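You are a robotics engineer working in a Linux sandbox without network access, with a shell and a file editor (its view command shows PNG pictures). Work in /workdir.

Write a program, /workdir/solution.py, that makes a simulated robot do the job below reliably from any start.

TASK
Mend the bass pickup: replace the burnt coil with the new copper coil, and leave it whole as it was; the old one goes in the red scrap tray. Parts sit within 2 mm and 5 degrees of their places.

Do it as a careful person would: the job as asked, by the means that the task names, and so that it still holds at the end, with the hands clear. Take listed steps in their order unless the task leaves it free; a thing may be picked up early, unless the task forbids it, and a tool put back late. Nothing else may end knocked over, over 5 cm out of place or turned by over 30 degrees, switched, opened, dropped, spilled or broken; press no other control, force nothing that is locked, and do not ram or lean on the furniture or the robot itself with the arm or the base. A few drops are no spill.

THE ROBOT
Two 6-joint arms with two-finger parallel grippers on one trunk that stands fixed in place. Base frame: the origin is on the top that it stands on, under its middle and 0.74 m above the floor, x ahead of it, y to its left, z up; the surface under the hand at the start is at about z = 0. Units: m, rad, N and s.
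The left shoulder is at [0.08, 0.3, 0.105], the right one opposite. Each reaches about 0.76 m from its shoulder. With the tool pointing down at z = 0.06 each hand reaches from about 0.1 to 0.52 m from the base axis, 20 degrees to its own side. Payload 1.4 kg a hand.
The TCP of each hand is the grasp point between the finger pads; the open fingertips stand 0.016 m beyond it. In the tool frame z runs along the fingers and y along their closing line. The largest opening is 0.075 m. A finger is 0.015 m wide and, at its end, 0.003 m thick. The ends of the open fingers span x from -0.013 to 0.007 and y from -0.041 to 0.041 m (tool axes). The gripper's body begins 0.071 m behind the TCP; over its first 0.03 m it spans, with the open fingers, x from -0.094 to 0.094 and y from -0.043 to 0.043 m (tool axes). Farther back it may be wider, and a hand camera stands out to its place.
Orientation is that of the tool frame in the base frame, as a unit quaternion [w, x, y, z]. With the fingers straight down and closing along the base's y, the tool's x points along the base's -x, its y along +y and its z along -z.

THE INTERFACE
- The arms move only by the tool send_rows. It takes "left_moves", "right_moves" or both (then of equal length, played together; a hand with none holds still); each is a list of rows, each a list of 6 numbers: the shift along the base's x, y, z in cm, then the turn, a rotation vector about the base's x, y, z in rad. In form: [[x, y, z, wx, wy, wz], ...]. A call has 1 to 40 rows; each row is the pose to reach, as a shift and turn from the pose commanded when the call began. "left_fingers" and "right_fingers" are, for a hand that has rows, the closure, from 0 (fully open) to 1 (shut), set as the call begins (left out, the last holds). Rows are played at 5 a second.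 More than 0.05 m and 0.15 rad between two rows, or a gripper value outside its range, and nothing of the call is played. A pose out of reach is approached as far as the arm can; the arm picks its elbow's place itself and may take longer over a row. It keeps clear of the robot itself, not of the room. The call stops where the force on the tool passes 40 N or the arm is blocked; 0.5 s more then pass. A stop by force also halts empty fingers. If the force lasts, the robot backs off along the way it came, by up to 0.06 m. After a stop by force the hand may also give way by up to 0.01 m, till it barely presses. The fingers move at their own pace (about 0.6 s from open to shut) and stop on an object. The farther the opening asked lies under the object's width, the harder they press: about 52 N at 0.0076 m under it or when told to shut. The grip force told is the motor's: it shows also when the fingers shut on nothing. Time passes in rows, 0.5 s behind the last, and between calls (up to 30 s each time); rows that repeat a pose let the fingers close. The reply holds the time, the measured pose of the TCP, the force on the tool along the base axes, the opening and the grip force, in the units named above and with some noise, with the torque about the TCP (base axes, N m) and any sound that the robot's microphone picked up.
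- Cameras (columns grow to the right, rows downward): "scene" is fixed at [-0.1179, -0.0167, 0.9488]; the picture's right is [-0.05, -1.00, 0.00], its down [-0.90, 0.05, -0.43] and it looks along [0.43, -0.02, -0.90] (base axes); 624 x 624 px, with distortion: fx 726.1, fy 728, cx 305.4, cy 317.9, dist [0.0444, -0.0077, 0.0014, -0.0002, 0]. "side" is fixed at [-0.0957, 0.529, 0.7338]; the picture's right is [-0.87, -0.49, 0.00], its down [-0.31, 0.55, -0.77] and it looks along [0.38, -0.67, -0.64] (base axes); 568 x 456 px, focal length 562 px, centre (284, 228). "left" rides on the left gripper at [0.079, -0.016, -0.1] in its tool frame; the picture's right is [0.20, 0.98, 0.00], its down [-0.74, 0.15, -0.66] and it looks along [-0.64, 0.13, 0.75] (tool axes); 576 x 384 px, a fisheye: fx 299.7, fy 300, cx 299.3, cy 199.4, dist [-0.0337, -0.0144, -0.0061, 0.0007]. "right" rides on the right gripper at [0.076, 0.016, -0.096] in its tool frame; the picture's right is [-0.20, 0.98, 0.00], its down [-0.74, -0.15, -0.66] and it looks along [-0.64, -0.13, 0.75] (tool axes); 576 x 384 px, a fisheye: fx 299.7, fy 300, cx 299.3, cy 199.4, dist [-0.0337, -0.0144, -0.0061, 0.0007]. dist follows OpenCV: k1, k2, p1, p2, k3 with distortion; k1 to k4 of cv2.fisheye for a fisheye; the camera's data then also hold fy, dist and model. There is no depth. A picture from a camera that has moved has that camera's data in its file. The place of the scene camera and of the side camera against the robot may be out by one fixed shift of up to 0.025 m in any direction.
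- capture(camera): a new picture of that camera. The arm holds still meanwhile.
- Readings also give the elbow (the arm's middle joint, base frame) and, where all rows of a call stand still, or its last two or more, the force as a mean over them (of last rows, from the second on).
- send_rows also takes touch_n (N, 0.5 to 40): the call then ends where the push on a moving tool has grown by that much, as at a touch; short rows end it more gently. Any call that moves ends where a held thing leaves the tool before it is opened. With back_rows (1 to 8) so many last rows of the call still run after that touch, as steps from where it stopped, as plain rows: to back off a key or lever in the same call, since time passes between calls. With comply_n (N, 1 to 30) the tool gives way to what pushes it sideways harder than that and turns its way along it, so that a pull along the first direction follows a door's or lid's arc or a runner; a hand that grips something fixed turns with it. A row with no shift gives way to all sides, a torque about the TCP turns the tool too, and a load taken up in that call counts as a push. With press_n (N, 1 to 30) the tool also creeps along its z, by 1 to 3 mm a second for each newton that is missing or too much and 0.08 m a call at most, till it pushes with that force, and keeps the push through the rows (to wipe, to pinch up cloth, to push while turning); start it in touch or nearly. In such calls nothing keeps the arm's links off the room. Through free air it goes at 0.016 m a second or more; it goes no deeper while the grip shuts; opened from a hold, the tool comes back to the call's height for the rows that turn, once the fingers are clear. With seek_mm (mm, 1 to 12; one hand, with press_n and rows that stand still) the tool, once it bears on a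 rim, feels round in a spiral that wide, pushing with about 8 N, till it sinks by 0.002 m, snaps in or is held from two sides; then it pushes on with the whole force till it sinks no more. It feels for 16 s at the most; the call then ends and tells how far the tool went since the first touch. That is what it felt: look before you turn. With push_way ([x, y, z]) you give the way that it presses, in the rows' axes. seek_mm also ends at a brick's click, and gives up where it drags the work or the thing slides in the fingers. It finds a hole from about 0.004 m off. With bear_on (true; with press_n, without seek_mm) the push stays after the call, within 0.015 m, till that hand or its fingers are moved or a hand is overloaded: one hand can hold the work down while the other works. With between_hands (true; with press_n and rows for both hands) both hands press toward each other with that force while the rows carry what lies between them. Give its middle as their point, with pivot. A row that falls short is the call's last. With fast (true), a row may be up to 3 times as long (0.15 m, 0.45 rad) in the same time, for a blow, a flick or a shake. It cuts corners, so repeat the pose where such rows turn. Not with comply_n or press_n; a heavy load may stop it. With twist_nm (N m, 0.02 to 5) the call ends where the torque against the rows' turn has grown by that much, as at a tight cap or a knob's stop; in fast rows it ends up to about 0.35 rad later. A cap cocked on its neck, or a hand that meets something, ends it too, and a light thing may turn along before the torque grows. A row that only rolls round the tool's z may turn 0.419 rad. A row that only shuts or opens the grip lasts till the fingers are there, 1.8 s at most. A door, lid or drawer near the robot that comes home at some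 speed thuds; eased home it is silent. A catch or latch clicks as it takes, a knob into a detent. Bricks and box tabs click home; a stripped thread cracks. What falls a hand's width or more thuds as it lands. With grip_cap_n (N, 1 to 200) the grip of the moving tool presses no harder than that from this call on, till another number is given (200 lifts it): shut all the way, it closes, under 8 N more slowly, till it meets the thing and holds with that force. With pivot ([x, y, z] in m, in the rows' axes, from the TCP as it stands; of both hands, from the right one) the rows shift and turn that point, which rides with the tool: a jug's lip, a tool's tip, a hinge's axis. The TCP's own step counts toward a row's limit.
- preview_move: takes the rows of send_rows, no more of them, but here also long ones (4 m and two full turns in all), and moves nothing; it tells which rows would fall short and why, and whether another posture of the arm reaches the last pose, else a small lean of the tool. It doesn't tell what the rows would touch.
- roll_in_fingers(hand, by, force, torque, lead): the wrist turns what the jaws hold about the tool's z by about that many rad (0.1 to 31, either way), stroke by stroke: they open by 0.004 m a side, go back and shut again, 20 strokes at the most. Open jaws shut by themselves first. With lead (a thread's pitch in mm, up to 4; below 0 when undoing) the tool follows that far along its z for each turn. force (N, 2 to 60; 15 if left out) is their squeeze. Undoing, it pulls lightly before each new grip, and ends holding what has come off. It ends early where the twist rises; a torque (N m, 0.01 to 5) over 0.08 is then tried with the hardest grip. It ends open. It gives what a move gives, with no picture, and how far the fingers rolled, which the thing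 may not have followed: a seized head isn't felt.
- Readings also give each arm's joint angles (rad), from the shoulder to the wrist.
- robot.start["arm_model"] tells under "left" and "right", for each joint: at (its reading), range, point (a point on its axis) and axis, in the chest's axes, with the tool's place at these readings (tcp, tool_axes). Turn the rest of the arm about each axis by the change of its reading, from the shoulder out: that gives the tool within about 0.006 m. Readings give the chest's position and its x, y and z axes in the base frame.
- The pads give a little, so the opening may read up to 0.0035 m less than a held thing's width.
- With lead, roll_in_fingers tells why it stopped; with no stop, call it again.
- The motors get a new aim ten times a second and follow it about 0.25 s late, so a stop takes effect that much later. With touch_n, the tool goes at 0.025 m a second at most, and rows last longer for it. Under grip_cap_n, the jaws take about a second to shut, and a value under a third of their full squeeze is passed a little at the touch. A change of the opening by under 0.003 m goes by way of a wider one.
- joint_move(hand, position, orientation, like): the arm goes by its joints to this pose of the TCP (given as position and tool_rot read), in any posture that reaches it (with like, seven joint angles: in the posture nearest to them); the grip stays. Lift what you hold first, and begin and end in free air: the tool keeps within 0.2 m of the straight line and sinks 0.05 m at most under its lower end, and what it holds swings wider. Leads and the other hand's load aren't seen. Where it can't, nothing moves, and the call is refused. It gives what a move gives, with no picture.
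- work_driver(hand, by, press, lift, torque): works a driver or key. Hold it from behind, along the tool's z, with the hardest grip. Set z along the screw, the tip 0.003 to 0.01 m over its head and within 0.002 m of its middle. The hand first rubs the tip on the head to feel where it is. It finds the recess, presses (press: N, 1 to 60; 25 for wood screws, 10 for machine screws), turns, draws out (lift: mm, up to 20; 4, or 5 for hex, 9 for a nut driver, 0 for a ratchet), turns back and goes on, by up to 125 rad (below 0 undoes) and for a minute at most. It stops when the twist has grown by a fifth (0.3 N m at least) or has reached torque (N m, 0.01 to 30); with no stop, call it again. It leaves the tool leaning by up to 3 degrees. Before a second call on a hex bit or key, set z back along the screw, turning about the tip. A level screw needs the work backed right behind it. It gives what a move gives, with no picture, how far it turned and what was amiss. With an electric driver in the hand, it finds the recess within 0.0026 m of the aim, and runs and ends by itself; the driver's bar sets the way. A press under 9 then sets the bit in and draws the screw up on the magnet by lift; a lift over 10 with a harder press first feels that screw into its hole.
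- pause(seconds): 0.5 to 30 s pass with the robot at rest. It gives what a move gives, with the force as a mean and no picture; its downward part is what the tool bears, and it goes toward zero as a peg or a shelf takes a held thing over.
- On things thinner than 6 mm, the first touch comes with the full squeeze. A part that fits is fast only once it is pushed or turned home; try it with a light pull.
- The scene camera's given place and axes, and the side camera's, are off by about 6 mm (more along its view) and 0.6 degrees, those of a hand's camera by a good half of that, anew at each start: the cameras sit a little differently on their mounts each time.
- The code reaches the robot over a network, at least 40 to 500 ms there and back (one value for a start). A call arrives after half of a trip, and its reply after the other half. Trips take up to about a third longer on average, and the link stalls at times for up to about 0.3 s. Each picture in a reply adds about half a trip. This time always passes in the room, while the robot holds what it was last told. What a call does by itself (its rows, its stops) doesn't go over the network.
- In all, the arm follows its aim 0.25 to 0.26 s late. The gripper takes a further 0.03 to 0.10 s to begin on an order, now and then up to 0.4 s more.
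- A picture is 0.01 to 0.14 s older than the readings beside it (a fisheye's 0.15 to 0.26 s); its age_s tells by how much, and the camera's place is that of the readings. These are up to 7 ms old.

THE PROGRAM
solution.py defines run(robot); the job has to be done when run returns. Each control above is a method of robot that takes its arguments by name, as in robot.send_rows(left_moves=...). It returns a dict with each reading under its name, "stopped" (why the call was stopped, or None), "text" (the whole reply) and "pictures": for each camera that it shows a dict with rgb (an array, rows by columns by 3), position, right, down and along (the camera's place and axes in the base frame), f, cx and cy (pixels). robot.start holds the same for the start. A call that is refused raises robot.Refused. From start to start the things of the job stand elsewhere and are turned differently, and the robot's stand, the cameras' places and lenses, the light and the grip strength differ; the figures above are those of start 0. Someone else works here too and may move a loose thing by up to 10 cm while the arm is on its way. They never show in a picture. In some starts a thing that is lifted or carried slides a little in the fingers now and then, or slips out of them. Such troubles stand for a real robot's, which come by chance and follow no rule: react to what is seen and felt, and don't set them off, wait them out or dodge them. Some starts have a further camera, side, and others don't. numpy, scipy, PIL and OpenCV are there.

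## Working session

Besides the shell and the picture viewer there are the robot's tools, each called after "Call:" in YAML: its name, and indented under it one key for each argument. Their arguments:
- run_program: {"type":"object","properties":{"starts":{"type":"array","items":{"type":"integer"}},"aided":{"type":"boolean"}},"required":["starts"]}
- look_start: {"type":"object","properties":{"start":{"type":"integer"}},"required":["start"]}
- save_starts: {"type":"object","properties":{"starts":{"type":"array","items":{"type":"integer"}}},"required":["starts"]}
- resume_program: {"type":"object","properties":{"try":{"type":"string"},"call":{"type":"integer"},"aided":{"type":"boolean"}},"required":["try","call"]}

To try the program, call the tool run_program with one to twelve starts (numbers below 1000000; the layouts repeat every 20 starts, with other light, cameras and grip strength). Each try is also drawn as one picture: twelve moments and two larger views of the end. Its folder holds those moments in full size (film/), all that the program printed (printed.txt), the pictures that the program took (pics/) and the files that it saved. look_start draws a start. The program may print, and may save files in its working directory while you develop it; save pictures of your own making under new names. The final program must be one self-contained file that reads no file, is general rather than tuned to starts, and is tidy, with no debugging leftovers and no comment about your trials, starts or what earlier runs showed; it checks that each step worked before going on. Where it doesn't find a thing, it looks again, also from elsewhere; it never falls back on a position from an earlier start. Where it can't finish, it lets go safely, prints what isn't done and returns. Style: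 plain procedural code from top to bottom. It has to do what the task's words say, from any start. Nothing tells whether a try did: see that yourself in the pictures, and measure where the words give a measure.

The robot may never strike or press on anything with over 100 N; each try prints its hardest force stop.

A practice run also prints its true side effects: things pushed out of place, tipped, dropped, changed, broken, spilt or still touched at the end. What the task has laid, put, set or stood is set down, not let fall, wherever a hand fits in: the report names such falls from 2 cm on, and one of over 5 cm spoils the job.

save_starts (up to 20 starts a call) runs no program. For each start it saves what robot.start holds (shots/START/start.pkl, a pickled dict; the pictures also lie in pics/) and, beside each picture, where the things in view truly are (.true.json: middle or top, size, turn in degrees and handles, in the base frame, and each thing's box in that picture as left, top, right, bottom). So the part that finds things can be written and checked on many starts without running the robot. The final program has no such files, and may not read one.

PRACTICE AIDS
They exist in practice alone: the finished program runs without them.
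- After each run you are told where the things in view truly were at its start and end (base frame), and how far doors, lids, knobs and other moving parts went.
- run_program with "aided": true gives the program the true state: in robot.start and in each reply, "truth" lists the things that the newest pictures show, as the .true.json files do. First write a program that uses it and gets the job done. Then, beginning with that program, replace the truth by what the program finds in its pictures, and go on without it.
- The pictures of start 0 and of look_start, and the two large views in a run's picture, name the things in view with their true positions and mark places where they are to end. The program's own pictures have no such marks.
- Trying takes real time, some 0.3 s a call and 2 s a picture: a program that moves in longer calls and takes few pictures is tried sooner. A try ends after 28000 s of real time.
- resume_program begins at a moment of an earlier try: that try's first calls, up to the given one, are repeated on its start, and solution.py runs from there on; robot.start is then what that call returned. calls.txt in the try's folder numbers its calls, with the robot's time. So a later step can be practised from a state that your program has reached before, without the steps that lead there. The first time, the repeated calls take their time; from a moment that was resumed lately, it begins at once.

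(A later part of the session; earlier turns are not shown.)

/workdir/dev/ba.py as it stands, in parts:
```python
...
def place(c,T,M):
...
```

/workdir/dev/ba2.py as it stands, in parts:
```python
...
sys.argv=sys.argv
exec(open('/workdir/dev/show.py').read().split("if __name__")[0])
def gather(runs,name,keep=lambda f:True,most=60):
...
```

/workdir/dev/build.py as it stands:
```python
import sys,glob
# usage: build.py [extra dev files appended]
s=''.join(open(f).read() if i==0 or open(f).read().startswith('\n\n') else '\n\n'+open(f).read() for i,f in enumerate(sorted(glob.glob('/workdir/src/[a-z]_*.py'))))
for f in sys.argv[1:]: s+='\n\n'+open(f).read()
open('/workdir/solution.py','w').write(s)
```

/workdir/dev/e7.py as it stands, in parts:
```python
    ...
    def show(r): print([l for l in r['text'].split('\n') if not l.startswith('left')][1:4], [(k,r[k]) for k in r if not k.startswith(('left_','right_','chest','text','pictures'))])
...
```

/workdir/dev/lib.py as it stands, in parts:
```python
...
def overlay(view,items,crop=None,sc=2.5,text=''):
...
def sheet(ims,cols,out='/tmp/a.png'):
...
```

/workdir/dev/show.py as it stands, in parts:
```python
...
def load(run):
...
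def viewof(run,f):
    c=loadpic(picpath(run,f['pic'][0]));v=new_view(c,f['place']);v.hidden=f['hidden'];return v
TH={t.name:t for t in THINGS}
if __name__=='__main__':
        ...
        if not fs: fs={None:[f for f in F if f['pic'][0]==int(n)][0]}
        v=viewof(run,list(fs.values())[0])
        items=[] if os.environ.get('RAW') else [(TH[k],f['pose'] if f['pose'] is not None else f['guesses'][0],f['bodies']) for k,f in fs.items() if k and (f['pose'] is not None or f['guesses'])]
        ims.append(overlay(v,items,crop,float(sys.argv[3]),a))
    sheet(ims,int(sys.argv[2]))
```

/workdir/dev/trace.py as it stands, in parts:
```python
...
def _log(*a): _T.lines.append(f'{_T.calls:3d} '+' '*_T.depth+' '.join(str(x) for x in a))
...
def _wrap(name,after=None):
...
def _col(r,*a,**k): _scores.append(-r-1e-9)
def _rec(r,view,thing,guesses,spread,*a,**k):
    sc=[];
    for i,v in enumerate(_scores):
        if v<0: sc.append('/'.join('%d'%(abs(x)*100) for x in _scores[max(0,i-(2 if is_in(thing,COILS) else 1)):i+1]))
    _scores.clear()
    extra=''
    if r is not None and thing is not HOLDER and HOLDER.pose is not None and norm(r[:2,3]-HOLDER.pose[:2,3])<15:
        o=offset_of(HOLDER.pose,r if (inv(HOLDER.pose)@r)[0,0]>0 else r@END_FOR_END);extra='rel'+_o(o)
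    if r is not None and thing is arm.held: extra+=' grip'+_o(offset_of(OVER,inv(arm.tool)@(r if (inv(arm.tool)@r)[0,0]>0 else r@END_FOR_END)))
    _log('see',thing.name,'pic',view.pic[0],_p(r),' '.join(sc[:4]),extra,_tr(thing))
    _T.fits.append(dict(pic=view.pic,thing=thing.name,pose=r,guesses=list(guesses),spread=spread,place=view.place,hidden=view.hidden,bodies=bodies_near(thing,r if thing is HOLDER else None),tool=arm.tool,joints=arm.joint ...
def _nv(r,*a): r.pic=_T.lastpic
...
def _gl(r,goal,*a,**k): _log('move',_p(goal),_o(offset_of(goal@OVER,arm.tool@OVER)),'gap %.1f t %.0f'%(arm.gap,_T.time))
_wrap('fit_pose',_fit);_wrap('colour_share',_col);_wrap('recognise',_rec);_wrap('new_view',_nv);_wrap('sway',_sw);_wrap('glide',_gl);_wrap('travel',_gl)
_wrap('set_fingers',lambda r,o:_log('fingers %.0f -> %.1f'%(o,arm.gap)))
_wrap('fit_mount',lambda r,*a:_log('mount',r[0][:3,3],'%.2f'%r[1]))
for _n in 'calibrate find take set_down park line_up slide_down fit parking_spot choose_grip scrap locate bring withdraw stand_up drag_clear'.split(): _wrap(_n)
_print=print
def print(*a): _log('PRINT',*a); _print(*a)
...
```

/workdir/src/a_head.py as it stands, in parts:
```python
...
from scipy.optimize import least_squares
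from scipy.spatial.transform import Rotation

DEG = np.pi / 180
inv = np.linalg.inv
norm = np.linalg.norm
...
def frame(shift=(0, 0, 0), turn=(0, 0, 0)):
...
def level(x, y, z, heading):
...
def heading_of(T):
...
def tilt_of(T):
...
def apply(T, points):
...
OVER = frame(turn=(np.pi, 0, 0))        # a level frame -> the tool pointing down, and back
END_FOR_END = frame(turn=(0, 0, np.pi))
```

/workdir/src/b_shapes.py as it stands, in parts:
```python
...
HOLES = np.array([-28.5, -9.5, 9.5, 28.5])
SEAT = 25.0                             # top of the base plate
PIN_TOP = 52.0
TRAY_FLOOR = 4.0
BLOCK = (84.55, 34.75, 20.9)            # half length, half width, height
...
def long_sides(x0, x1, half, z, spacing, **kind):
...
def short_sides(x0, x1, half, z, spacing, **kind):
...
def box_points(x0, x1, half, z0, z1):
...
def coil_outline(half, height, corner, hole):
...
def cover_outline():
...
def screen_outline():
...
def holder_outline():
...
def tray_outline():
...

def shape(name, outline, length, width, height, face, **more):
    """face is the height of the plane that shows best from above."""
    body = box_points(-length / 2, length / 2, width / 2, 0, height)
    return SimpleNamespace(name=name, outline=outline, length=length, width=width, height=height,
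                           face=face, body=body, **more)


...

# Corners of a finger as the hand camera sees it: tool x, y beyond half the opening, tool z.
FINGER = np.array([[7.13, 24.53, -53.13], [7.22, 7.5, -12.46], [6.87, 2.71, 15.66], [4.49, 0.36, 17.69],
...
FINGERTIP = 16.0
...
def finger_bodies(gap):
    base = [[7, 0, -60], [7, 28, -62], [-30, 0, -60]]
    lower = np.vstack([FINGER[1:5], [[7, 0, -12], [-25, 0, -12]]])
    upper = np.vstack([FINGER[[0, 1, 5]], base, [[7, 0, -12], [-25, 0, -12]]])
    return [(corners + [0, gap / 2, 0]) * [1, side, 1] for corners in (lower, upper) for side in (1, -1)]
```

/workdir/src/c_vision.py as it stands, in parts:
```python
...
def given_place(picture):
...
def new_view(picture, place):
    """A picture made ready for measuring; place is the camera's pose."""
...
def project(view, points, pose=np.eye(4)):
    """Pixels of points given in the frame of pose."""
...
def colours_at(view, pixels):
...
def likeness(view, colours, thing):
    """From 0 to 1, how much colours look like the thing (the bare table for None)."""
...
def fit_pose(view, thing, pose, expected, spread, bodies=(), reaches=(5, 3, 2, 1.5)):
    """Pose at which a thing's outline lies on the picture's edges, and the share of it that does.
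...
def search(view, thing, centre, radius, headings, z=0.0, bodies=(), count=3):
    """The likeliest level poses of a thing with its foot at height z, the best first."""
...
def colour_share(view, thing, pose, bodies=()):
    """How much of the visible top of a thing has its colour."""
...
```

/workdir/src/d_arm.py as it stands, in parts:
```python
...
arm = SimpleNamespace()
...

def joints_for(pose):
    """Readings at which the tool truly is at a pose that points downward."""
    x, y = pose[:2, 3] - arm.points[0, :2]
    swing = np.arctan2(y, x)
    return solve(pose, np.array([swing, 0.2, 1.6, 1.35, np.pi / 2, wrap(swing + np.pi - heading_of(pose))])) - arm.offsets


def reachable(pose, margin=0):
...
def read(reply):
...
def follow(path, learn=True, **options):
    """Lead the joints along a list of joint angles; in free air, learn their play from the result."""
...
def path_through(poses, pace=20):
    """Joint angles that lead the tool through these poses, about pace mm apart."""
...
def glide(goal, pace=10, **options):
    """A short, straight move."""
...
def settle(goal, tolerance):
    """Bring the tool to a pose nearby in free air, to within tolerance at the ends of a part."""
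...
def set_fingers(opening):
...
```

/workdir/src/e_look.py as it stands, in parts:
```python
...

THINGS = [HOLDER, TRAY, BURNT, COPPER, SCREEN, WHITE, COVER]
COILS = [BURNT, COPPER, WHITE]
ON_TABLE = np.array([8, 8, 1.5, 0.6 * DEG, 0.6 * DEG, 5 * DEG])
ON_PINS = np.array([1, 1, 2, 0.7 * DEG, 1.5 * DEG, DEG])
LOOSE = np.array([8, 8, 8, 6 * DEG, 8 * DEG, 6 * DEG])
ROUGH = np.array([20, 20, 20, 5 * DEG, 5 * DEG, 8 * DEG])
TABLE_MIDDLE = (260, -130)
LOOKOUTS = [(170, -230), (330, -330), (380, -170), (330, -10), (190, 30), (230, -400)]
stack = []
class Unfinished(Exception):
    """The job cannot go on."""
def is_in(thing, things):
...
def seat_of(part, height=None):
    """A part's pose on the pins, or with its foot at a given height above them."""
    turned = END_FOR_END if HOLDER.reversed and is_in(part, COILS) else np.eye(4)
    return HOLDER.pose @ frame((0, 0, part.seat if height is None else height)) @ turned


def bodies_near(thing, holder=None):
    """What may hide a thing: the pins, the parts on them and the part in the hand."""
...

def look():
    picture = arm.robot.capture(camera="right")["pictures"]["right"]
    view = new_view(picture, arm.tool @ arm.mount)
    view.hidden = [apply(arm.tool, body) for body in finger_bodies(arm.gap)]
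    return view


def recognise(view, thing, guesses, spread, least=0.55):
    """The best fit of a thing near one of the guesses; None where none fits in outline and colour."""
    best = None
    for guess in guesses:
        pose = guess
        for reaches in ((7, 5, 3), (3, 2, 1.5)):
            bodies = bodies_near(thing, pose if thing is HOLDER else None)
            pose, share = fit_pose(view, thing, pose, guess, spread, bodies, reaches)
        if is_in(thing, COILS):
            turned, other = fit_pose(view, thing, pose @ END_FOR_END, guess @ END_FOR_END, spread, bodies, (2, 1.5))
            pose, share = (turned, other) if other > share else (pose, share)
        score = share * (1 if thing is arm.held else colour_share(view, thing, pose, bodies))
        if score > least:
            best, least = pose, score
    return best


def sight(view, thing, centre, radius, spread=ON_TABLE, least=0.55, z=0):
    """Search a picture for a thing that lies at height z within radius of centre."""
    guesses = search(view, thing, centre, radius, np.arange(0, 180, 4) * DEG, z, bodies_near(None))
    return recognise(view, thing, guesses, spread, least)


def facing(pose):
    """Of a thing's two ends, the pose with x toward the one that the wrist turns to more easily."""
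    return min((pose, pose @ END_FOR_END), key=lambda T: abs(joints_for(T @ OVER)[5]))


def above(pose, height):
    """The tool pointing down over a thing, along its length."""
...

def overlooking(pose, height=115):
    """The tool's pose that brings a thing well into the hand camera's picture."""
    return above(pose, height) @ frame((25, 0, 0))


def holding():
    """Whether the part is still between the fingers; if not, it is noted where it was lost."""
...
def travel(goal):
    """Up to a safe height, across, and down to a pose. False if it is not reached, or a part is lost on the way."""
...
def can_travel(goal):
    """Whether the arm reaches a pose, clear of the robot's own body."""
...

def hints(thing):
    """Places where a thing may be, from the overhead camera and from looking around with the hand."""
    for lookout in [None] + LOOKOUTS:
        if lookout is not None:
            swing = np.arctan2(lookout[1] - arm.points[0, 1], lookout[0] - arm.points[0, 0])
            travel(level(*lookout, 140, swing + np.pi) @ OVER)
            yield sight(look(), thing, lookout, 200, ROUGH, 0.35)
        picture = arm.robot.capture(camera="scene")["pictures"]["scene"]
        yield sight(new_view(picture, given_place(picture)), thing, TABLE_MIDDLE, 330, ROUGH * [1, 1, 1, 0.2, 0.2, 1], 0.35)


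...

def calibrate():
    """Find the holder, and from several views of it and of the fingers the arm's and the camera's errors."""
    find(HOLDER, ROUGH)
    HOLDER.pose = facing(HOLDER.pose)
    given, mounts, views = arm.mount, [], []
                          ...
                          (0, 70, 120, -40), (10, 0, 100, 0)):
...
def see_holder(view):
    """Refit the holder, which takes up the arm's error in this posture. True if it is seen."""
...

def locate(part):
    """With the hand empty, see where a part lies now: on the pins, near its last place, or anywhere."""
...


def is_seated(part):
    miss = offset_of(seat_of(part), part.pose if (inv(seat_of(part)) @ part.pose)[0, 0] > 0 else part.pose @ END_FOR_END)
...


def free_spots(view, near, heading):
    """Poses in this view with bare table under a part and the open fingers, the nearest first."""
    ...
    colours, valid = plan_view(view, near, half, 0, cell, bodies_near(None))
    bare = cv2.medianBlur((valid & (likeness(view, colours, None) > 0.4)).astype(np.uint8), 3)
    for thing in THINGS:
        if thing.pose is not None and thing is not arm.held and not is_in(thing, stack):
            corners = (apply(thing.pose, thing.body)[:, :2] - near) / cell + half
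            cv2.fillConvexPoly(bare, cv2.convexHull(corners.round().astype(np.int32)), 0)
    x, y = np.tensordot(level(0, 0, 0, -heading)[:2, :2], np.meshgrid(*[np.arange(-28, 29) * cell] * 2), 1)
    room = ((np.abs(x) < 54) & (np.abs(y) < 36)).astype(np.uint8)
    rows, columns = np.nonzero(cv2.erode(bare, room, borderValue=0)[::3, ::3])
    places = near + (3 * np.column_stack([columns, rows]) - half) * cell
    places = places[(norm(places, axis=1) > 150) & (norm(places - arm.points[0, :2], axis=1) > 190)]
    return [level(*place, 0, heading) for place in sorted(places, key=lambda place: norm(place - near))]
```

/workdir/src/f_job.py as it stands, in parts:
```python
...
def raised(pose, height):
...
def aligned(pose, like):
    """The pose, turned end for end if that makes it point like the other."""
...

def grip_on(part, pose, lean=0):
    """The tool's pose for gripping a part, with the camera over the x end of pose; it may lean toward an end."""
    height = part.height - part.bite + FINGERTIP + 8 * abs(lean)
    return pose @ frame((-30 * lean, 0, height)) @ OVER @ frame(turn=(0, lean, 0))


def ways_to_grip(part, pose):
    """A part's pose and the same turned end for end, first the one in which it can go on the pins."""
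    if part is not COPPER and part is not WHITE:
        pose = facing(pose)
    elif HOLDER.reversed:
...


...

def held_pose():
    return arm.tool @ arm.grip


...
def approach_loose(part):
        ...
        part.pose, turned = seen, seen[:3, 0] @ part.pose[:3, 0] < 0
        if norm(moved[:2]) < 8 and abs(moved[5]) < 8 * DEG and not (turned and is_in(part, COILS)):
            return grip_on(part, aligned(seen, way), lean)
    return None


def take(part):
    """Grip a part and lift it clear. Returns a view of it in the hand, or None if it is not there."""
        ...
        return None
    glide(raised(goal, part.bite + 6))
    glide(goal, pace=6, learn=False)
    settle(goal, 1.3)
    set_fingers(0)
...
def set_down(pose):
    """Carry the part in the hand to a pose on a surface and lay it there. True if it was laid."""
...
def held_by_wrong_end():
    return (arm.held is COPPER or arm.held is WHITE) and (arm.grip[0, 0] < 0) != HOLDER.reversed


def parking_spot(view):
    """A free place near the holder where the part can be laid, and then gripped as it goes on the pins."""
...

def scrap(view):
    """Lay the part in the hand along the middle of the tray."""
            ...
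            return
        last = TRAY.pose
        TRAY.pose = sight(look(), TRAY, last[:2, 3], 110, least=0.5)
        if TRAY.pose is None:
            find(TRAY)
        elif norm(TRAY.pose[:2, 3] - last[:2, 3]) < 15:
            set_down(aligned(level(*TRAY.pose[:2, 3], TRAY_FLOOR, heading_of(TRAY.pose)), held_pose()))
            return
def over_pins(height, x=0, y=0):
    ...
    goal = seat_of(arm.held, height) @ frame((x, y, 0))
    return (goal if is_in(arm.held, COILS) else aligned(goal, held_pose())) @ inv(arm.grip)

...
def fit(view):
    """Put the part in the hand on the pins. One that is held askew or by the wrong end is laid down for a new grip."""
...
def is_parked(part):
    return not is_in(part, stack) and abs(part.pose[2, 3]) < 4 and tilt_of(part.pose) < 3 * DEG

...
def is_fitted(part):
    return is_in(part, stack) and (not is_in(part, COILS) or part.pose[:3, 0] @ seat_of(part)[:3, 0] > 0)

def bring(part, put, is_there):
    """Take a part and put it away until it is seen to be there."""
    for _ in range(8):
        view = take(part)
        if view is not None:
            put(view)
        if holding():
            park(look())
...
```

View /tmp/a.png

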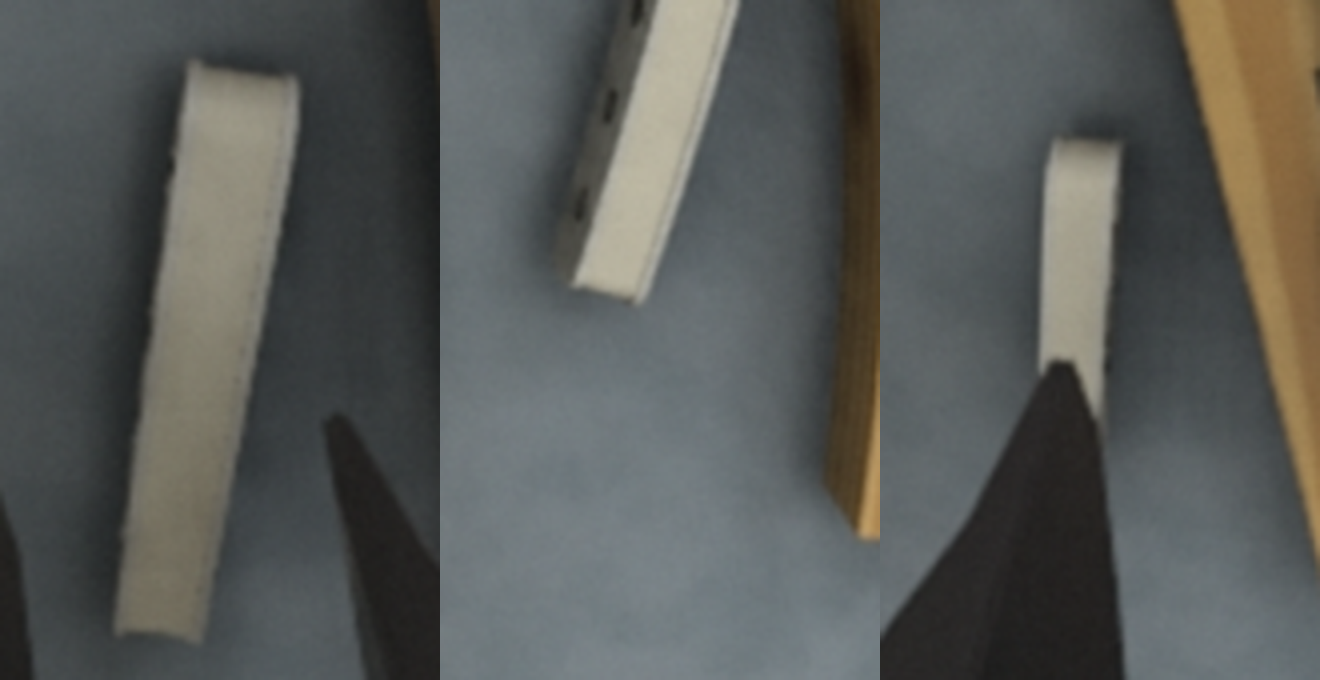

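View /tmp/b.png

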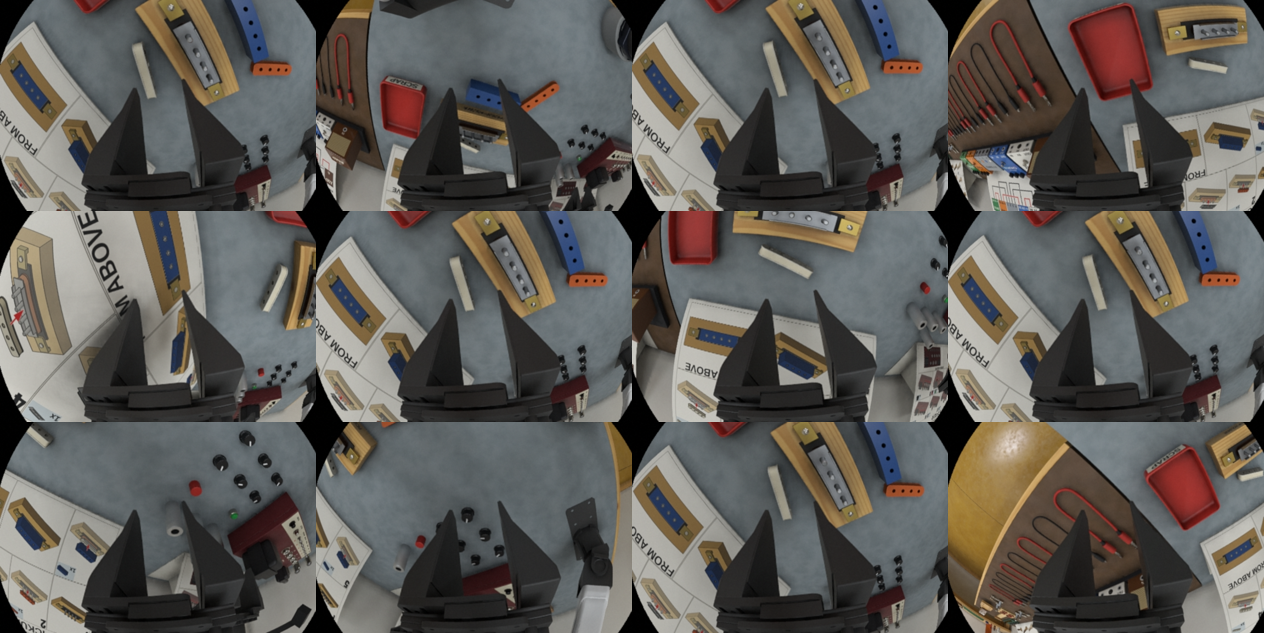

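```bash
cd /workdir
cp -r src /tmp/src_013 && python3 - <<'EOF'
def sub(path, old, new, n=1):
    s=open(path).read()
    assert s.count(old)==n, (path, old, s.count(old))
    open(path,'w').write(s.replace(old,new))
def between(path, a, b, new):
    s=open(path).read(); i=s.index(a); j=s.index(b,i) if b else len(s)
    open(path,'w').write(s[:i]+new+s[j:])
A,B,C,D,E,F=['src/%s.py'%n for n in 'a_head b_shapes c_vision d_arm e_look f_job'.split()]
sub(A,'from scipy.spatial.transform','from scipy.spatial import ConvexHull\nfrom scipy.spatial.transform')
between(B,'def shape(name','# Corners of a finger','''def side_outline(length, width, height, rounding):
    """A part that lies on its side, with its ends rounded off."""
    a, b = length / 2, width / 2
    flank = (2 * rounding - a, a - 2 * rounding, b, height, 2)
    return np.vstack(long_sides(*flank, wall=height) + long_sides(*flank, wall=height, silhouette=1)
                     + short_sides(rounding / 9 - a, a - rounding / 9, b, height - rounding, 1,
                                   wall=height - 2 * rounding, silhouette=1))


def form(outline, length, width, height, face, bite=0, keyed=False, toppled=False):
    """A thing in one attitude.

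    face is the height of the plane that shows best from above, bite how far the fingertips
    reach below the top, and keyed whether its two ends differ.
    """
    return dict(outline=outline, length=length, width=width, height=height, face=face, bite=bite, keyed=keyed,
                toppled=toppled, body=box_points(-length / 2, length / 2, width / 2, 0, height))


def pickup_part(name, seat, upright, rounding):
    """seat is the height of its foot on the pins."""
    length, width, height = upright["length"], upright["height"], upright["width"]
    toppled = form(side_outline(length, width, height, rounding), length, width, height, height, 0.4 * height, toppled=True)
    return SimpleNamespace(name=name, seat=seat, attitudes=[upright, toppled], **upright)


def set_attitude(part, toppled):
    vars(part).update(part.attitudes[toppled])


HOLDER = SimpleNamespace(name="holder", **form(holder_outline(), 2 * BLOCK[0], 2 * BLOCK[1], BLOCK[2], BLOCK[2]))
TRAY = SimpleNamespace(name="scrap tray", **form(tray_outline(), 140, 90, 26, 26))
BURNT = pickup_part("burnt coil", SEAT, form(coil_outline(10.7, 11, 6, 3.45), 86, 21, 11, 11, 7.5, True), 4.5)
COPPER = pickup_part("copper coil", SEAT, form(coil_outline(10.7, 11, 6, 3.45), 86, 21, 11, 11, 8, True), 4.5)
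SCREEN = pickup_part("steel screen", SEAT + 11, form(screen_outline(), 86, 21.7, 7, 1, 4.7), 0)
WHITE = pickup_part("white coil", SEAT + 12, form(coil_outline(9.1, 13, 4, 3.45), 86, 18, 13, 13, 5, True), 4)
COVER = pickup_part("cover", SEAT, form(cover_outline(), 93, 26.4, 27.5, 27.5, 16), 0)
PINS = [box_points(x - 3, x + 3, 3, SEAT, PIN_TOP) for x in HOLES]
HOLDER_BODIES = [HOLDER.body, box_points(-72, 72, 13.5, 0, SEAT), *PINS]
TRAY_BODIES = [box_points(-70, 70, 45, 0, TRAY_FLOOR)] + [
    wall * side for wall in (box_points(66, 70, 45, 0, 26), box_points(-70, 70, 2, 0, 26) + [0, 43, 0])
    for side in ([1, 1, 1], [-1, -1, 1])]

''')
open(B,'a').write('''
def hand_points(gap):
    """Points on the underside of the fingers and of the gripper's body."""
    points = [(x, side * (gap / 2 + y), z) for z, thick in ((16, 3), (2, 5), (-12, 7.5), (-33, 16), (-53, 25))
              for x in np.linspace(0.8 * z - 22, 7, 6) for y in (0, thick) for side in (1, -1)]
    return np.array(points + [(x, y, z) for x in np.linspace(-94, 94, 20) for y in (-43, 0, 43) for z in (-71, -86, -101)])

''')
s=open(B).read().replace('for side in (1, -1)]\n\n\ndef hand_points','for side in (1, -1)]\n\n\ndef hand_points');open(B,'w').write(s)

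sub(E,'''THINGS = [HOLDER, TRAY, BURNT, COPPER, SCREEN, WHITE, COVER]
COILS = [BURNT, COPPER, WHITE]
''','''PARTS = [BURNT, COPPER, SCREEN, WHITE, COVER]
''')
sub(E,'HOLDER.reversed and is_in(part, COILS)','HOLDER.reversed and part.keyed')
sub(E,'if is_in(thing, COILS):','if thing.keyed:')
sub(E,'''def look():
''','''def floor_at(points, handled):
    """How high the known things but the one being handled stand under these points; -inf over bare table."""
    bodies = [apply(HOLDER.pose, body) for body in HOLDER_BODIES] + [apply(TRAY.pose, body) for body in TRAY_BODIES]
    bodies += [apply(part.pose, part.body) for part in PARTS if part is not handled]
    heights = np.full(points.shape[:-1], -np.inf)
    for body in bodies:
        sides = ConvexHull(body[:, :2]).equations
        over = (points[..., :2] @ sides[:, :2].T + sides[:, 2]).max(-1) < 1.5
        heights[over] = np.maximum(heights[over], body[:, 2].max())
    return heights


def clearance(tools, gap, handled):
    """How far the hand stays above the known things at each of these poses of the tool."""
    points = np.array([apply(tool, hand_points(gap)) for tool in tools])
    return (points[..., 2] - floor_at(points, handled)).min(1)


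def look():
''')
between(E,'def sight(','def facing','''def sight(view, thing, centre, radius, spread=ON_TABLE, least=0.55):
    """Search a picture for a thing that lies on the table within radius of centre."""
    guesses = search(view, thing, centre, radius, np.arange(0, 180, 4) * DEG, 0, bodies_near(None))
    return recognise(view, thing, guesses, spread, least)


def sight_askew(view, part, centre):
    """Search a picture for a part that may lean against something or lie on top of it."""
    face = frame((0, 0, part.face))
    guesses = [pose @ face @ frame(turn=(roll * DEG, pitch * DEG, 0)) @ inv(face)
               for z in (0, 10, 21, 35, 50)
               for pose in search(view, part, centre, 90, np.arange(0, 180, 4) * DEG, z, count=2)
               for roll in (-25, 0, 25) for pitch in (-12, 0, 12)]
    return recognise(view, part, guesses, LOOSE, 0.6)


''')
sub(E,'''def overlooking(pose, height=115):
    """The tool's pose that brings a thing well into the hand camera's picture."""
    return above(pose, height) @ frame((25, 0, 0))
''','''def overlooking(pose, height=115, turn=0):
    """The tool's pose that brings a thing well into the hand camera's picture, seen along it or turned."""
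    return above(level(*pose[:3, 3], heading_of(pose) + turn), height) @ frame((25, 0, 0))
''')
between(E,'def hints(','def calibrate','''def on_bare_table(view, thing, centre, radius):
    """Where a picture shows a thing with table around it, which tells it from the drawings on the leaflet."""
    pose = sight(view, thing, centre, radius, ROUGH * [1, 1, 1, 0.2, 0.2, 1], 0.35)
    if pose is None:
        return None
    rim = box_points(-thing.length / 2, thing.length / 2, thing.width / 2 + 14, 0, 0)
    return pose if likeness(view, colours_at(view, project(view, [rim], pose)), None).mean() > 0.2 else None


def hints(thing):
    """Places where a thing may be, from the overhead camera and from looking around with the hand."""
    for lookout in [None] + LOOKOUTS:
        if lookout is not None:
            travel(level(*lookout, 140, swing_to(lookout) + np.pi) @ OVER)
            yield on_bare_table(look(), thing, lookout, 200)
        picture = arm.robot.capture(camera="scene")["pictures"]["scene"]
        yield on_bare_table(new_view(picture, given_place(picture)), thing, TABLE_MIDDLE, 330)


def find(thing, spread=ON_TABLE):
    """Find a thing on the table and see it from straight above. True if it is found."""
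    for hint in hints(thing):
        if hint is not None and reachable(above(hint, 60)):
            travel(overlooking(hint))
            pose = sight(look(), thing, hint[:2, 3], 120, spread)
            if pose is not None:
                thing.pose = pose
                return True
    return False


def need(thing, spread=ON_TABLE):
    if not find(thing, spread):
        raise Unfinished(f"the {thing.name} was not found")


''')
sub(E,'    find(HOLDER, ROUGH)\n','    need(HOLDER, ROUGH)\n')
sub(D,'''def joints_for(pose):
    """Readings at which the tool truly is at a pose that points downward."""
    x, y = pose[:2, 3] - arm.points[0, :2]
    swing = np.arctan2(y, x)
''','''def swing_to(place):
    """The direction from the arm's base to a place."""
    return np.arctan2(place[1] - arm.points[0, 1], place[0] - arm.points[0, 0])


def joints_for(pose):
    """Readings at which the tool truly is at a pose that points downward."""
    swing = swing_to(pose[:2, 3])
''')
between(E,'def locate(','def is_seated','''def see_near(view, part, last, thoroughly):
    """Look for a part on the pins, where it was laid and around there. True if it is seen."""
    set_attitude(part, False)
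    if norm(last[:2, 3] - HOLDER.pose[:2, 3]) < 40:
        stack.append(part)
        part.pose = recognise(view, part, [seat_of(part)], ON_PINS, 0.5) if see_holder(view) else None
        if part.pose is not None and is_seated(part):
            return True
        stack.pop()
    part.pose = recognise(view, part, [last], ON_TABLE if last[2, 3] < 8 else LOOSE, 0.6)
    for toppled in (False, True) if thoroughly else ():
        if part.pose is None:
            set_attitude(part, toppled)
            part.pose = sight(view, part, last[:2, 3], 110, least=0.65)
        if part.pose is None:
            part.pose = sight_askew(view, part, last[:2, 3])
    return part.pose is not None


def locate(part):
    """With the hand empty, see where and how a part lies now: near its last place, or anywhere."""
    last = part.pose
    if is_in(part, stack):
        stack.pop()
    if see_near(look(), part, last, False):
        return
    for turn in (0, 50, -50):
        travel(overlooking(last, 95, turn * DEG))
        if see_near(look(), part, last, True):
            return
    for toppled in (False, True):
        set_attitude(part, toppled)
        if find(part):
            return
    raise Unfinished(f"the {part.name} was not found")


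''')
between(E,'    bare = cv2.medianBlur','    x, y = np.tensordot(level(0, 0, 0, -heading)','''    grid = near + np.stack(np.meshgrid(*[np.arange(-half, half + 1) * cell] * 2), -1)
    bare = cv2.medianBlur((valid & (likeness(view, colours, None) > 0.4)).astype(np.uint8), 3)
    bare[floor_at(grid, arm.held) > 0] = 0
''')
between(E,'    rows, columns = np.nonzero(cv2.erode','    places = places[(norm','''    places = grid[::3, ::3][cv2.erode(bare, room, borderValue=0)[::3, ::3] > 0]
''')

between(F,'def grip_on(','def ways_to_grip','''def grip_on(part, pose, lean=0):
    """The tool's pose for gripping a part, with the camera over the x end of pose; it may lean toward an end."""
    middle = level(*apply(pose, (0, 0, part.height / 2)), heading_of(pose))
    height = part.height / 2 - part.bite + FINGERTIP + 8 * abs(lean)
    return middle @ frame((-30 * lean, 0, height)) @ OVER @ frame(turn=(0, lean, 0))


''')
sub(F,'    if part is not COPPER and part is not WHITE:\n','    if not part.keyed:\n')
sub(F,'''def held_pose():
''','''def roomy_grip(part, grip):
    """The nearest grip along a part at which both fingers get down beside it, or None."""
    shifts = [(x, y, -z) for x in (0, -14, 14, -28, 28) for y in (0, -4, 4, -7, 7) for z in (0, 2)]
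    grips = [grip @ frame(shift) for shift in sorted(shifts, key=lambda shift: np.abs(shift) @ [1, 2, 10])]
    free = clearance(grips, part.width + 20, part) > 0.3
    return grips[free.argmax()] if free.any() else None


def nudge(part):
    """Push a part that lies too close to something by one end, slantwise into the open."""
    grip = grip_on(part, facing(part.pose))
    strokes = []
    for end, side in ((1, 1), (1, -1), (-1, 1), (-1, -1)):
        ends = apply(inv(grip) @ part.pose, [(x, 0, part.height / 2) for x in (-part.length / 2, part.length / 2)])
        x, _, z = ends[(end * ends[:, 0]).argmax()]
        start = grip @ frame((x + end * 15, 0, min(z - FINGERTIP + 2, grip[2, 3] - FINGERTIP - 2)))
        strokes.append([start @ frame((-end * along, side * across, 0)) for along, across in ((0, 0), (8, 0), (25, 11), (42, 22))])
    stroke = max(strokes, key=lambda poses: np.minimum(clearance(poses, 0, part), 5).sum())
    set_fingers(0)
    if travel(raised(stroke[0], 25)):
        follow(path_through(stroke, pace=4), learn=False)
        glide(raised(arm.tool, 25))


def held_pose():
''')
sub(F,'''        if norm(moved[:2]) < 8 and abs(moved[5]) < 8 * DEG and not (turned and is_in(part, COILS)):
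            return grip_on(part, aligned(seen, way), lean)
''','''        if norm(moved[:2]) < 8 and abs(moved[5]) < 8 * DEG and not (turned and part.keyed):
            grip = roomy_grip(part, grip_on(part, aligned(seen, way), lean))
            if grip is None:
                nudge(part)
            return grip
''')
sub(F,'''    glide(raised(goal, part.bite + 6))
''','''    glide(raised(goal, part.bite + 6))
    settle(raised(goal, part.bite + 6), 2.5)
''')
sub(F,'''    return (arm.held is COPPER or arm.held is WHITE) and (arm.grip[0, 0] < 0) != HOLDER.reversed''','''    return arm.held.keyed and (arm.grip[0, 0] < 0) != HOLDER.reversed''')
between(F,'def parking_spot','def scrap(','''def lay_aside(view):
    """Lay the part near the holder, so that it can then be gripped as it goes on the pins. True if it was laid."""
    part, near = arm.held, HOLDER.pose[:2, 3]
    turns = [0]
    if held_by_wrong_end():
        near, turns = (near + arm.tool[:2, 3]) / 2, sorted(arm.joints[5] + np.array([-90, 90]) * DEG, key=abs)
    for turn in turns:
        for spot in free_spots(view, near, heading_of(held_pose()) + turn)[:150]:
            grips = spot @ inv(arm.grip), grip_on(part, ways_to_grip(part, spot)[0])
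            if all(reachable(raised(grip, 50), margin=0.1) for grip in grips):
                return set_down(spot)
    return False


def roll_upright(view):
    """Tilt a part that is held on its side, its top toward +y, till it falls on its foot. True if it was let go."""
    part, near = arm.held, HOLDER.pose[:2, 3]
    angle = np.arctan2(part.width, part.height) + 16 * DEG
    tilted = frame((0, 0, part.width / 2 * np.sin(angle) + 2), (angle, 0, 0))
    for spot in free_spots(view, near, swing_to(near) - 90 * DEG)[::3]:
        goal = level(*spot[:3, 3], swing_to(spot[:2, 3]) - 90 * DEG) @ tilted @ inv(arm.grip)
        if clearance([goal], arm.gap, part)[0] > 10 and can_travel(goal):
            if not travel(raised(goal, 12)):
                return False
            glide(goal, pace=4, learn=False)
            part.pose, arm.held = spot, None
            set_fingers(part.width + 6)
            glide(raised(goal @ frame((0, 0, -part.bite - 12)), 5), pace=3)
            travel(overlooking(spot, 95))
            return True
    return False


def park(view, lay=lay_aside):
    """Lay the part in the hand on a bare place of the table, looking around for one if need be."""
    for x, y in ((-110, 0), (0, -80), (0, 80), (110, 0), (-110, -80), (0, 0)):
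        if lay(view) or not holding():
            return
        travel(level(*apply(HOLDER.pose, (x, y, 0))[:2], 85, heading_of(HOLDER.pose)) @ OVER)
        if not holding():
            return
        view = look()
    raise Unfinished(f"there is no room for the {arm.held.name}")


def top_direction(part):
    """Where the top of a part on its side faces: toward the camera if the holes show from there."""
    travel(overlooking(part.pose, 88, 90 * DEG))
    view = look()
    seen = sight(view, part, part.pose[:2, 3], 25, LOOSE)
    pose = part.pose if seen is None else seen
    pose = pose if (inv(pose) @ view.place)[1, 3] > 0 else pose @ END_FOR_END
    along = np.arange(-38, 39.0)
    line = [[(x, part.width / 2, part.height / 2) for x in along]]
    light = colours_at(view, project(view, line, pose)).sum(-1)[0]
    holes = np.abs(along[:, None] - HOLES).min(1) < 3
    return pose[:3, 1] * (1 if np.corrcoef(light, holes)[0, 1] < -0.4 else -1)


def stand_up(part):
    top = top_direction(part)
    view = take(part)
    if view is not None:
        if held_pose()[:3, 1] @ top < 0:
            arm.grip = arm.grip @ END_FOR_END
        park(view, roll_upright)


''')
sub(F,'''        last = TRAY.pose
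        TRAY.pose = sight(look(), TRAY, last[:2, 3], 110, least=0.5)
        if TRAY.pose is None:
            find(TRAY)
        elif norm(TRAY.pose[:2, 3] - last[:2, 3]) < 15:
''','''        last, seen = TRAY.pose, sight(look(), TRAY, TRAY.pose[:2, 3], 110, least=0.5)
        if seen is None:
            need(TRAY)
            continue
        TRAY.pose = seen
        if norm(seen[:2, 3] - last[:2, 3]) < 15:
''')
sub(F,'(goal if is_in(arm.held, COILS) else','(goal if arm.held.keyed else')
sub(F,'return not is_in(part, stack) and abs(part.pose[2, 3]) < 4','return not is_in(part, stack) and not part.toppled and abs(part.pose[2, 3]) < 4')
sub(F,'(not is_in(part, COILS) or','(not part.keyed or')
sub(F,'''    for _ in range(8):
        view = take(part)
        if view is not None:
            put(view)
''','''    for _ in range(12):
        if part.toppled and part is not BURNT:
            stand_up(part)
        elif (view := take(part)) is not None:
            put(view)
''')
sub(F,'''    for thing in THINGS:
        thing.pose = None
''','''    HOLDER.pose = None
''')
sub(F,'''        find(TRAY)
        find(COPPER)
''','''        need(TRAY)
        need(COPPER)
''')
T='dev/trace.py'
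sub(T,'2 if is_in(thing,COILS) else 1','2 if thing.keyed else 1')
sub(T,"fit parking_spot choose_grip scrap locate bring withdraw stand_up drag_clear","fit choose_grip scrap locate bring withdraw stand_up roll_upright nudge top_direction")
sub(T,"_log('see',thing.name,","_log('see',thing.name+'*'*thing.toppled,")
sub(T,"' '.join(sc[:4])","' '.join(sorted(sc,key=lambda s:-max(map(int,s.split('/')[:-1]))*int(s.split('/')[-1]))[:3])")
sub(T,"thing=thing.name,pose=r,guesses=list(guesses)","thing=thing.name,toppled=thing.toppled,pose=r,guesses=list(guesses)[:3]")
sub('dev/show.py','TH={t.name:t for t in THINGS}','TH={t.name:t for t in PARTS+[HOLDER,TRAY]}')
sub('dev/show.py',"        v=viewof(run,list(fs.values())[0])\n","        v=viewof(run,list(fs.values())[0])\n        for k,f in fs.items():\n            if k and hasattr(TH[k],'attitudes'): set_attitude(TH[k],f.get('toppled',False))\n")
EOF
tail -22 src/b_shapes.py; python3 --version
cat > /tmp/t7.py <<'EOF'
exec(open('/workdir/dev/show.py').read().split("if __name__")[0])
run='/workdir/runs/013_start6';F=load(run)
arm.held=None;ims=[]
for n in (49,51,53,55):
    f=[f for f in F if f['pic'][0]==n][0];v=viewof(run,f);HOLDER.pose=f['holder']
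    for tp in (False,True):
        set_attitude(WHITE,tp);t=time.time()
        p=sight(v,WHITE,(409,-173),110,least=.65);t1=time.time();q=sight_askew(v,WHITE,(409,-173))
        print(n,tp,[None if x is None else (x[:3,3].round(1),round(heading_of(x)/DEG),round(tilt_of(x)/DEG)) for x in (p,q)],round(t1-t,1),round(time.time()-t1,1))
    ims.append(overlay(v,[(WHITE,p if p is not None else q,[])] if (p is not None or q is not None) else [],(180,0,500,240),2))
sheet(ims,2)
# hints on all starts
import collections
for d in sorted(glob.glob('/workdir/shots/*/start.pkl'),key=lambda p:int(p.split('/')[-2]))[:20]:
    s=pickle.load(open(d,'rb'));c=s['pictures']['scene'];v=new_view(c,given_place(c));out=[]
    for th in (HOLDER,TRAY,COPPER):
        stack[:]=[BURNT,SCREEN,WHITE,COVER];HOLDER.pose=None
        pose=sight(v,th,TABLE_MIDDLE,330,ROUGH*[1,1,1,.2,.2,1],.35)
        if pose is None: out.append(None);continue
        rim = box_points(-th.length / 2, th.length / 2, th.width / 2 + 14, 0, 0)
        out.append(round(float(likeness(v, colours_at(v, project(v, [rim], pose)), None).mean()),2))
    print(d.split('/')[-2],out,end='; ')
EOF
python3 /tmp/t7.py
```

```text
    places, ways = [], []
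    for a, b in zip(corners, corners[1:]):
        n = max(3, int(norm(b - a) / spacing))
        places.append(a + np.linspace(0.14, 0.86, n)[:, None] * (b - a))
        ways.append(np.tile(side * (b - a) / norm(b - a), (n, 1)))
    return np.vstack(places), np.vstack(ways)


def finger_bodies(gap):
    base = [[7, 0, -60], [7, 28, -62], [-30, 0, -60]]
    lower = np.vstack([FINGER[1:5], [[7, 0, -12], [-25, 0, -12]]])
    upper = np.vstack([FINGER[[0, 1, 5]], base, [[7, 0, -12], [-25, 0, -12]]])
    return [(corners + [0, gap / 2, 0]) * [1, side, 1] for corners in (lower, upper) for side in (1, -1)]



def hand_points(gap):
    """Points on the underside of the fingers and of the gripper's body."""
    points = [(x, side * (gap / 2 + y), z) for z, thick in ((16, 3), (2, 5), (-12, 7.5), (-33, 16), (-53, 25))
              for x in np.linspace(0.8 * z - 22, 7, 6) for y in (0, thick) for side in (1, -1)]
    return np.array(points + [(x, y, z) for x in np.linspace(-94, 94, 20) for y in (-43, 0, 43) for z in (-71, -86, -101)])

Python 3.13.15
49 False [None, (array([ 480.8, -168.9,   38.1]), 86, 43)] 0.3 4.4
49 True [(array([ 405.2, -170.6,   -1.9]), 70, 0), (array([ 405.1, -170.6,   -1.8]), 70, 1)] 0.4 4.2
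51 False [None, None] 0.4 5.1
51 True [(array([ 405.8, -171.7,   -3.3]), 70, 1), (array([ 405.6, -171.9,   -2.9]), 70, 2)] 0.3 3.8
53 False [None, (array([ 488. , -262.1,   55.7]), 81, 43)] 0.4 4.2
53 True [None, (array([ 403.9, -181.1,    2.6]), 69, 11)] 0.3 3.2
55 False [None, None] 0.3 3.6
55 True [(array([ 404. , -178. ,    1.6]), 70, 0), (array([ 406.9, -173.4,    5.1]), 73, 6)] 0.3 2.8
0 [1.0, 0.84, 1.0]; 1 [1.0, 1.0, 1.0]; 2 [1.0, 0.33, 1.0]; 3 [1.0, 0.45, 1.0]; 4 [1.0, 0.51, 1.0]; 5 [1.0, 0.9, 1.0]; 6 [1.0, 0.4, 1.0]; 7 [1.0, 0.36, 1.0]; 8 [1.0, 0.29, 1.0]; 9 [1.0, 0.52, 1.0]; 10 [1.0, 0.5, 1.0]; 11 [0.64, 0.57, 1.0]; 12 [1.0, 0.57, 1.0]; 13 [1.0, 0.94, 1.0]; 14 [1.0, 0.42, 1.0]; 15 [1.0, 0.97, 1.0]; 16 [1.0, 0.37, 1.0]; 17 [1.0, 0.61, 1.0]; 18 [1.0, 0.53, 1.0]; 19 [1.0, 0.9, 1.0]; 
```

```bash
cd /workdir && cat > dev/ed.py <<'EOF'
def sub(path, old, new, n=1):
    s=open(path).read()
    assert s.count(old)==n, (path, old, s.count(old))
    open(path,'w').write(s.replace(old,new))
def between(path, a, b, new):
    s=open(path).read(); i=s.index(a); j=s.index(b,i) if b else len(s)
    open(path,'w').write(s[:i]+new+s[j:])
A,B,C,D,E,F=['/workdir/src/%s.py'%n for n in 'a_head b_shapes c_vision d_arm e_look f_job'.split()]
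T='/workdir/dev/trace.py'
EOF
python3 - <<'EOF'
exec(open('dev/ed.py').read())
sub(B,'(1, -1)]\n\n\n\ndef hand_points','(1, -1)]\n\n\ndef hand_points')
between(E,'def recognise(','def facing','''def best_fit(view, thing, guesses, spread):
    """The best fit of a thing near one of the guesses: its score in outline and colour, and its pose."""
    fits = [(0, None)]
    for guess in guesses:
        pose = guess
        for reaches in ((7, 5, 3), (3, 2, 1.5)):
            bodies = bodies_near(thing, pose if thing is HOLDER else None)
            pose, share = fit_pose(view, thing, pose, guess, spread, bodies, reaches)
        if thing.keyed:
            turned, other = fit_pose(view, thing, pose @ END_FOR_END, guess @ END_FOR_END, spread, bodies, (2, 1.5))
            pose, share = (turned, other) if other > share else (pose, share)
        fits.append((share * (1 if thing is arm.held else colour_share(view, thing, pose, bodies)), pose))
    return max(fits, key=lambda fit: fit[0])


def recognise(view, thing, guesses, spread, least=0.55):
    """A thing's pose near one of the guesses; None where it fits at none."""
    score, pose = best_fit(view, thing, guesses, spread)
    return pose if score > least else None


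def sight(view, thing, centre, radius, spread=ON_TABLE, least=0.55):
    """Search a picture for a thing that lies on the table within radius of centre."""
    return recognise(view, thing, search(view, thing, centre, radius, HEADINGS, 0, bodies_near(None)), spread, least)


def askew_guesses(view, part, centre):
    """Poses in which a part may lean against a known thing or lie on top of it."""
    face = frame((0, 0, part.face))
    return [pose @ face @ frame(turn=(roll * DEG, pitch * DEG, 0)) @ inv(face)
            for z in (0, 10, 21, 35, 50) for pose in search(view, part, centre, 90, HEADINGS, z, count=2)
            if z == 0 or floor_at(apply(pose, part.body * [1.1, 1.5, 1]), part).max() > z - 15
            for roll in (-25, 0, 25) for pitch in (-12, 0, 12)]


''')
sub(E,'TABLE_MIDDLE = ','HEADINGS = np.arange(0, 180, 4) * DEG\nTABLE_MIDDLE = ')
sub(E,'None).mean() > 0.2 else None','None).mean() > 0.15 else None')
between(E,'def see_near(','def is_seated','''def is_where_laid(view, part, last):
    """Whether a part is seen upright at its last place, be it on the pins or on the table."""
    set_attitude(part, False)
    if norm(last[:2, 3] - HOLDER.pose[:2, 3]) < 40:
        stack.append(part)
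        part.pose = recognise(view, part, [seat_of(part)], ON_PINS, 0.5) if see_holder(view) else None
        if part.pose is not None and is_seated(part):
            return True
        stack.pop()
    part.pose = recognise(view, part, [last], ON_TABLE if last[2, 3] < 8 else LOOSE, 0.6)
    return part.pose is not None


def is_nearby(view, part, centre):
    """Whether a part is seen around a place, upright or on its side, flat or askew."""
    best = 0.55, False, None
    for askew in (False, True):
        for toppled in (False, True):
            if best[0] < 0.85:
                set_attitude(part, toppled)
                guesses = askew_guesses(view, part, centre) if askew else search(view, part, centre, 110, HEADINGS)
                score, pose = best_fit(view, part, guesses, LOOSE if askew else ON_TABLE)
                best = max(best, (score - 0.05 * askew - 0.1 * toppled, toppled, pose), key=lambda fit: fit[0])
    set_attitude(part, best[1])
    part.pose = best[2]
    return part.pose is not None


def locate(part):
    """With the hand empty, see where and how a part lies now: near its last place, or anywhere."""
    last = part.pose
    if is_in(part, stack):
        stack.pop()
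    if is_where_laid(look(), part, last):
        return
    for turn in (0, 50, -50):
        travel(overlooking(last, 95, turn * DEG))
        view = look()
        if is_where_laid(view, part, last) or is_nearby(view, part, last[:2, 3]):
            return
    for toppled in (False, True):
        set_attitude(part, toppled)
        if find(part):
            return
    raise Unfinished(f"the {part.name} was not found")


''')
sub(T,"def _rec(r,view,thing,guesses,spread,*a,**k):\n","def _rec(r,view,thing,guesses,spread,*a,**k):\n    r=r[1] if r[0]>0.3 else None\n")
sub(T,"_wrap('recognise',_rec)","_wrap('best_fit',_rec)")
EOF
cat > dev/inject.py <<'EOF'
# dev only: own drops to test recoveries. _PLAN: start signature -> list of faults
_travel0=travel
_DROPS=[]
def _drop(part,rel,turn):
    """carry the held part to a pose relative to the holder and open the fingers"""
    goal=aligned(HOLDER.pose,held_pose())
    goal=frame(apply(HOLDER.pose,rel))@frame(turn=HOLDER.pose[:3,:3]@(np.array(turn)*DEG))@frame(-goal[:3,3])@goal
    _log('INJECT',part.name,rel,turn)
    _travel0(goal@inv(arm.grip))
    p=held_pose()
    set_fingers(part.width+14); glide(raised(arm.tool,15)); set_fingers(0)
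    part.pose,arm.held=p,None
def travel(goal):
    if arm.held is not None and _DROPS and _DROPS[0][0] is arm.held and not arm.held.toppled:
        _drop(*_DROPS.pop(0)); return False
    return _travel0(goal)
_run1=run
def run(robot):
    _DROPS[:]=_PLAN(robot)
    _run1(robot)
EOF
python3 - <<'EOF'
open('/workdir/dev/plan.py','w').write('''
def _PLAN(robot):
    t={x['name']:x for x in robot.start['truth']}
    c=tuple(round(v*1000) for v in t['copper coil']['centre'][:2])
    return {(211,-80):[],
            (217,49):[(COVER,(0,-110,22),(55,0,0)),(WHITE,(0,48,30),(0,0,0)),(COPPER,(-20,-100,18),(-60,0,0))],
            (394,-101):[(WHITE,(5,-30,45),(0,0,10)),(SCREEN,(0,-30,40),(0,0,-30)),(BURNT,(10,5,58),(0,0,8))],
            (127,14):[(COVER,(0,40,35),(0,0,0)),(SCREEN,(10,3,58),(0,0,0)),(COPPER,(-60,20,58),(0,0,30))]}.get(c,[])
''')
EOF
python3 dev/build.py dev/trace.py dev/inject.py dev/plan.py && python3 -c "import solution"
```

```text
(no output)
```

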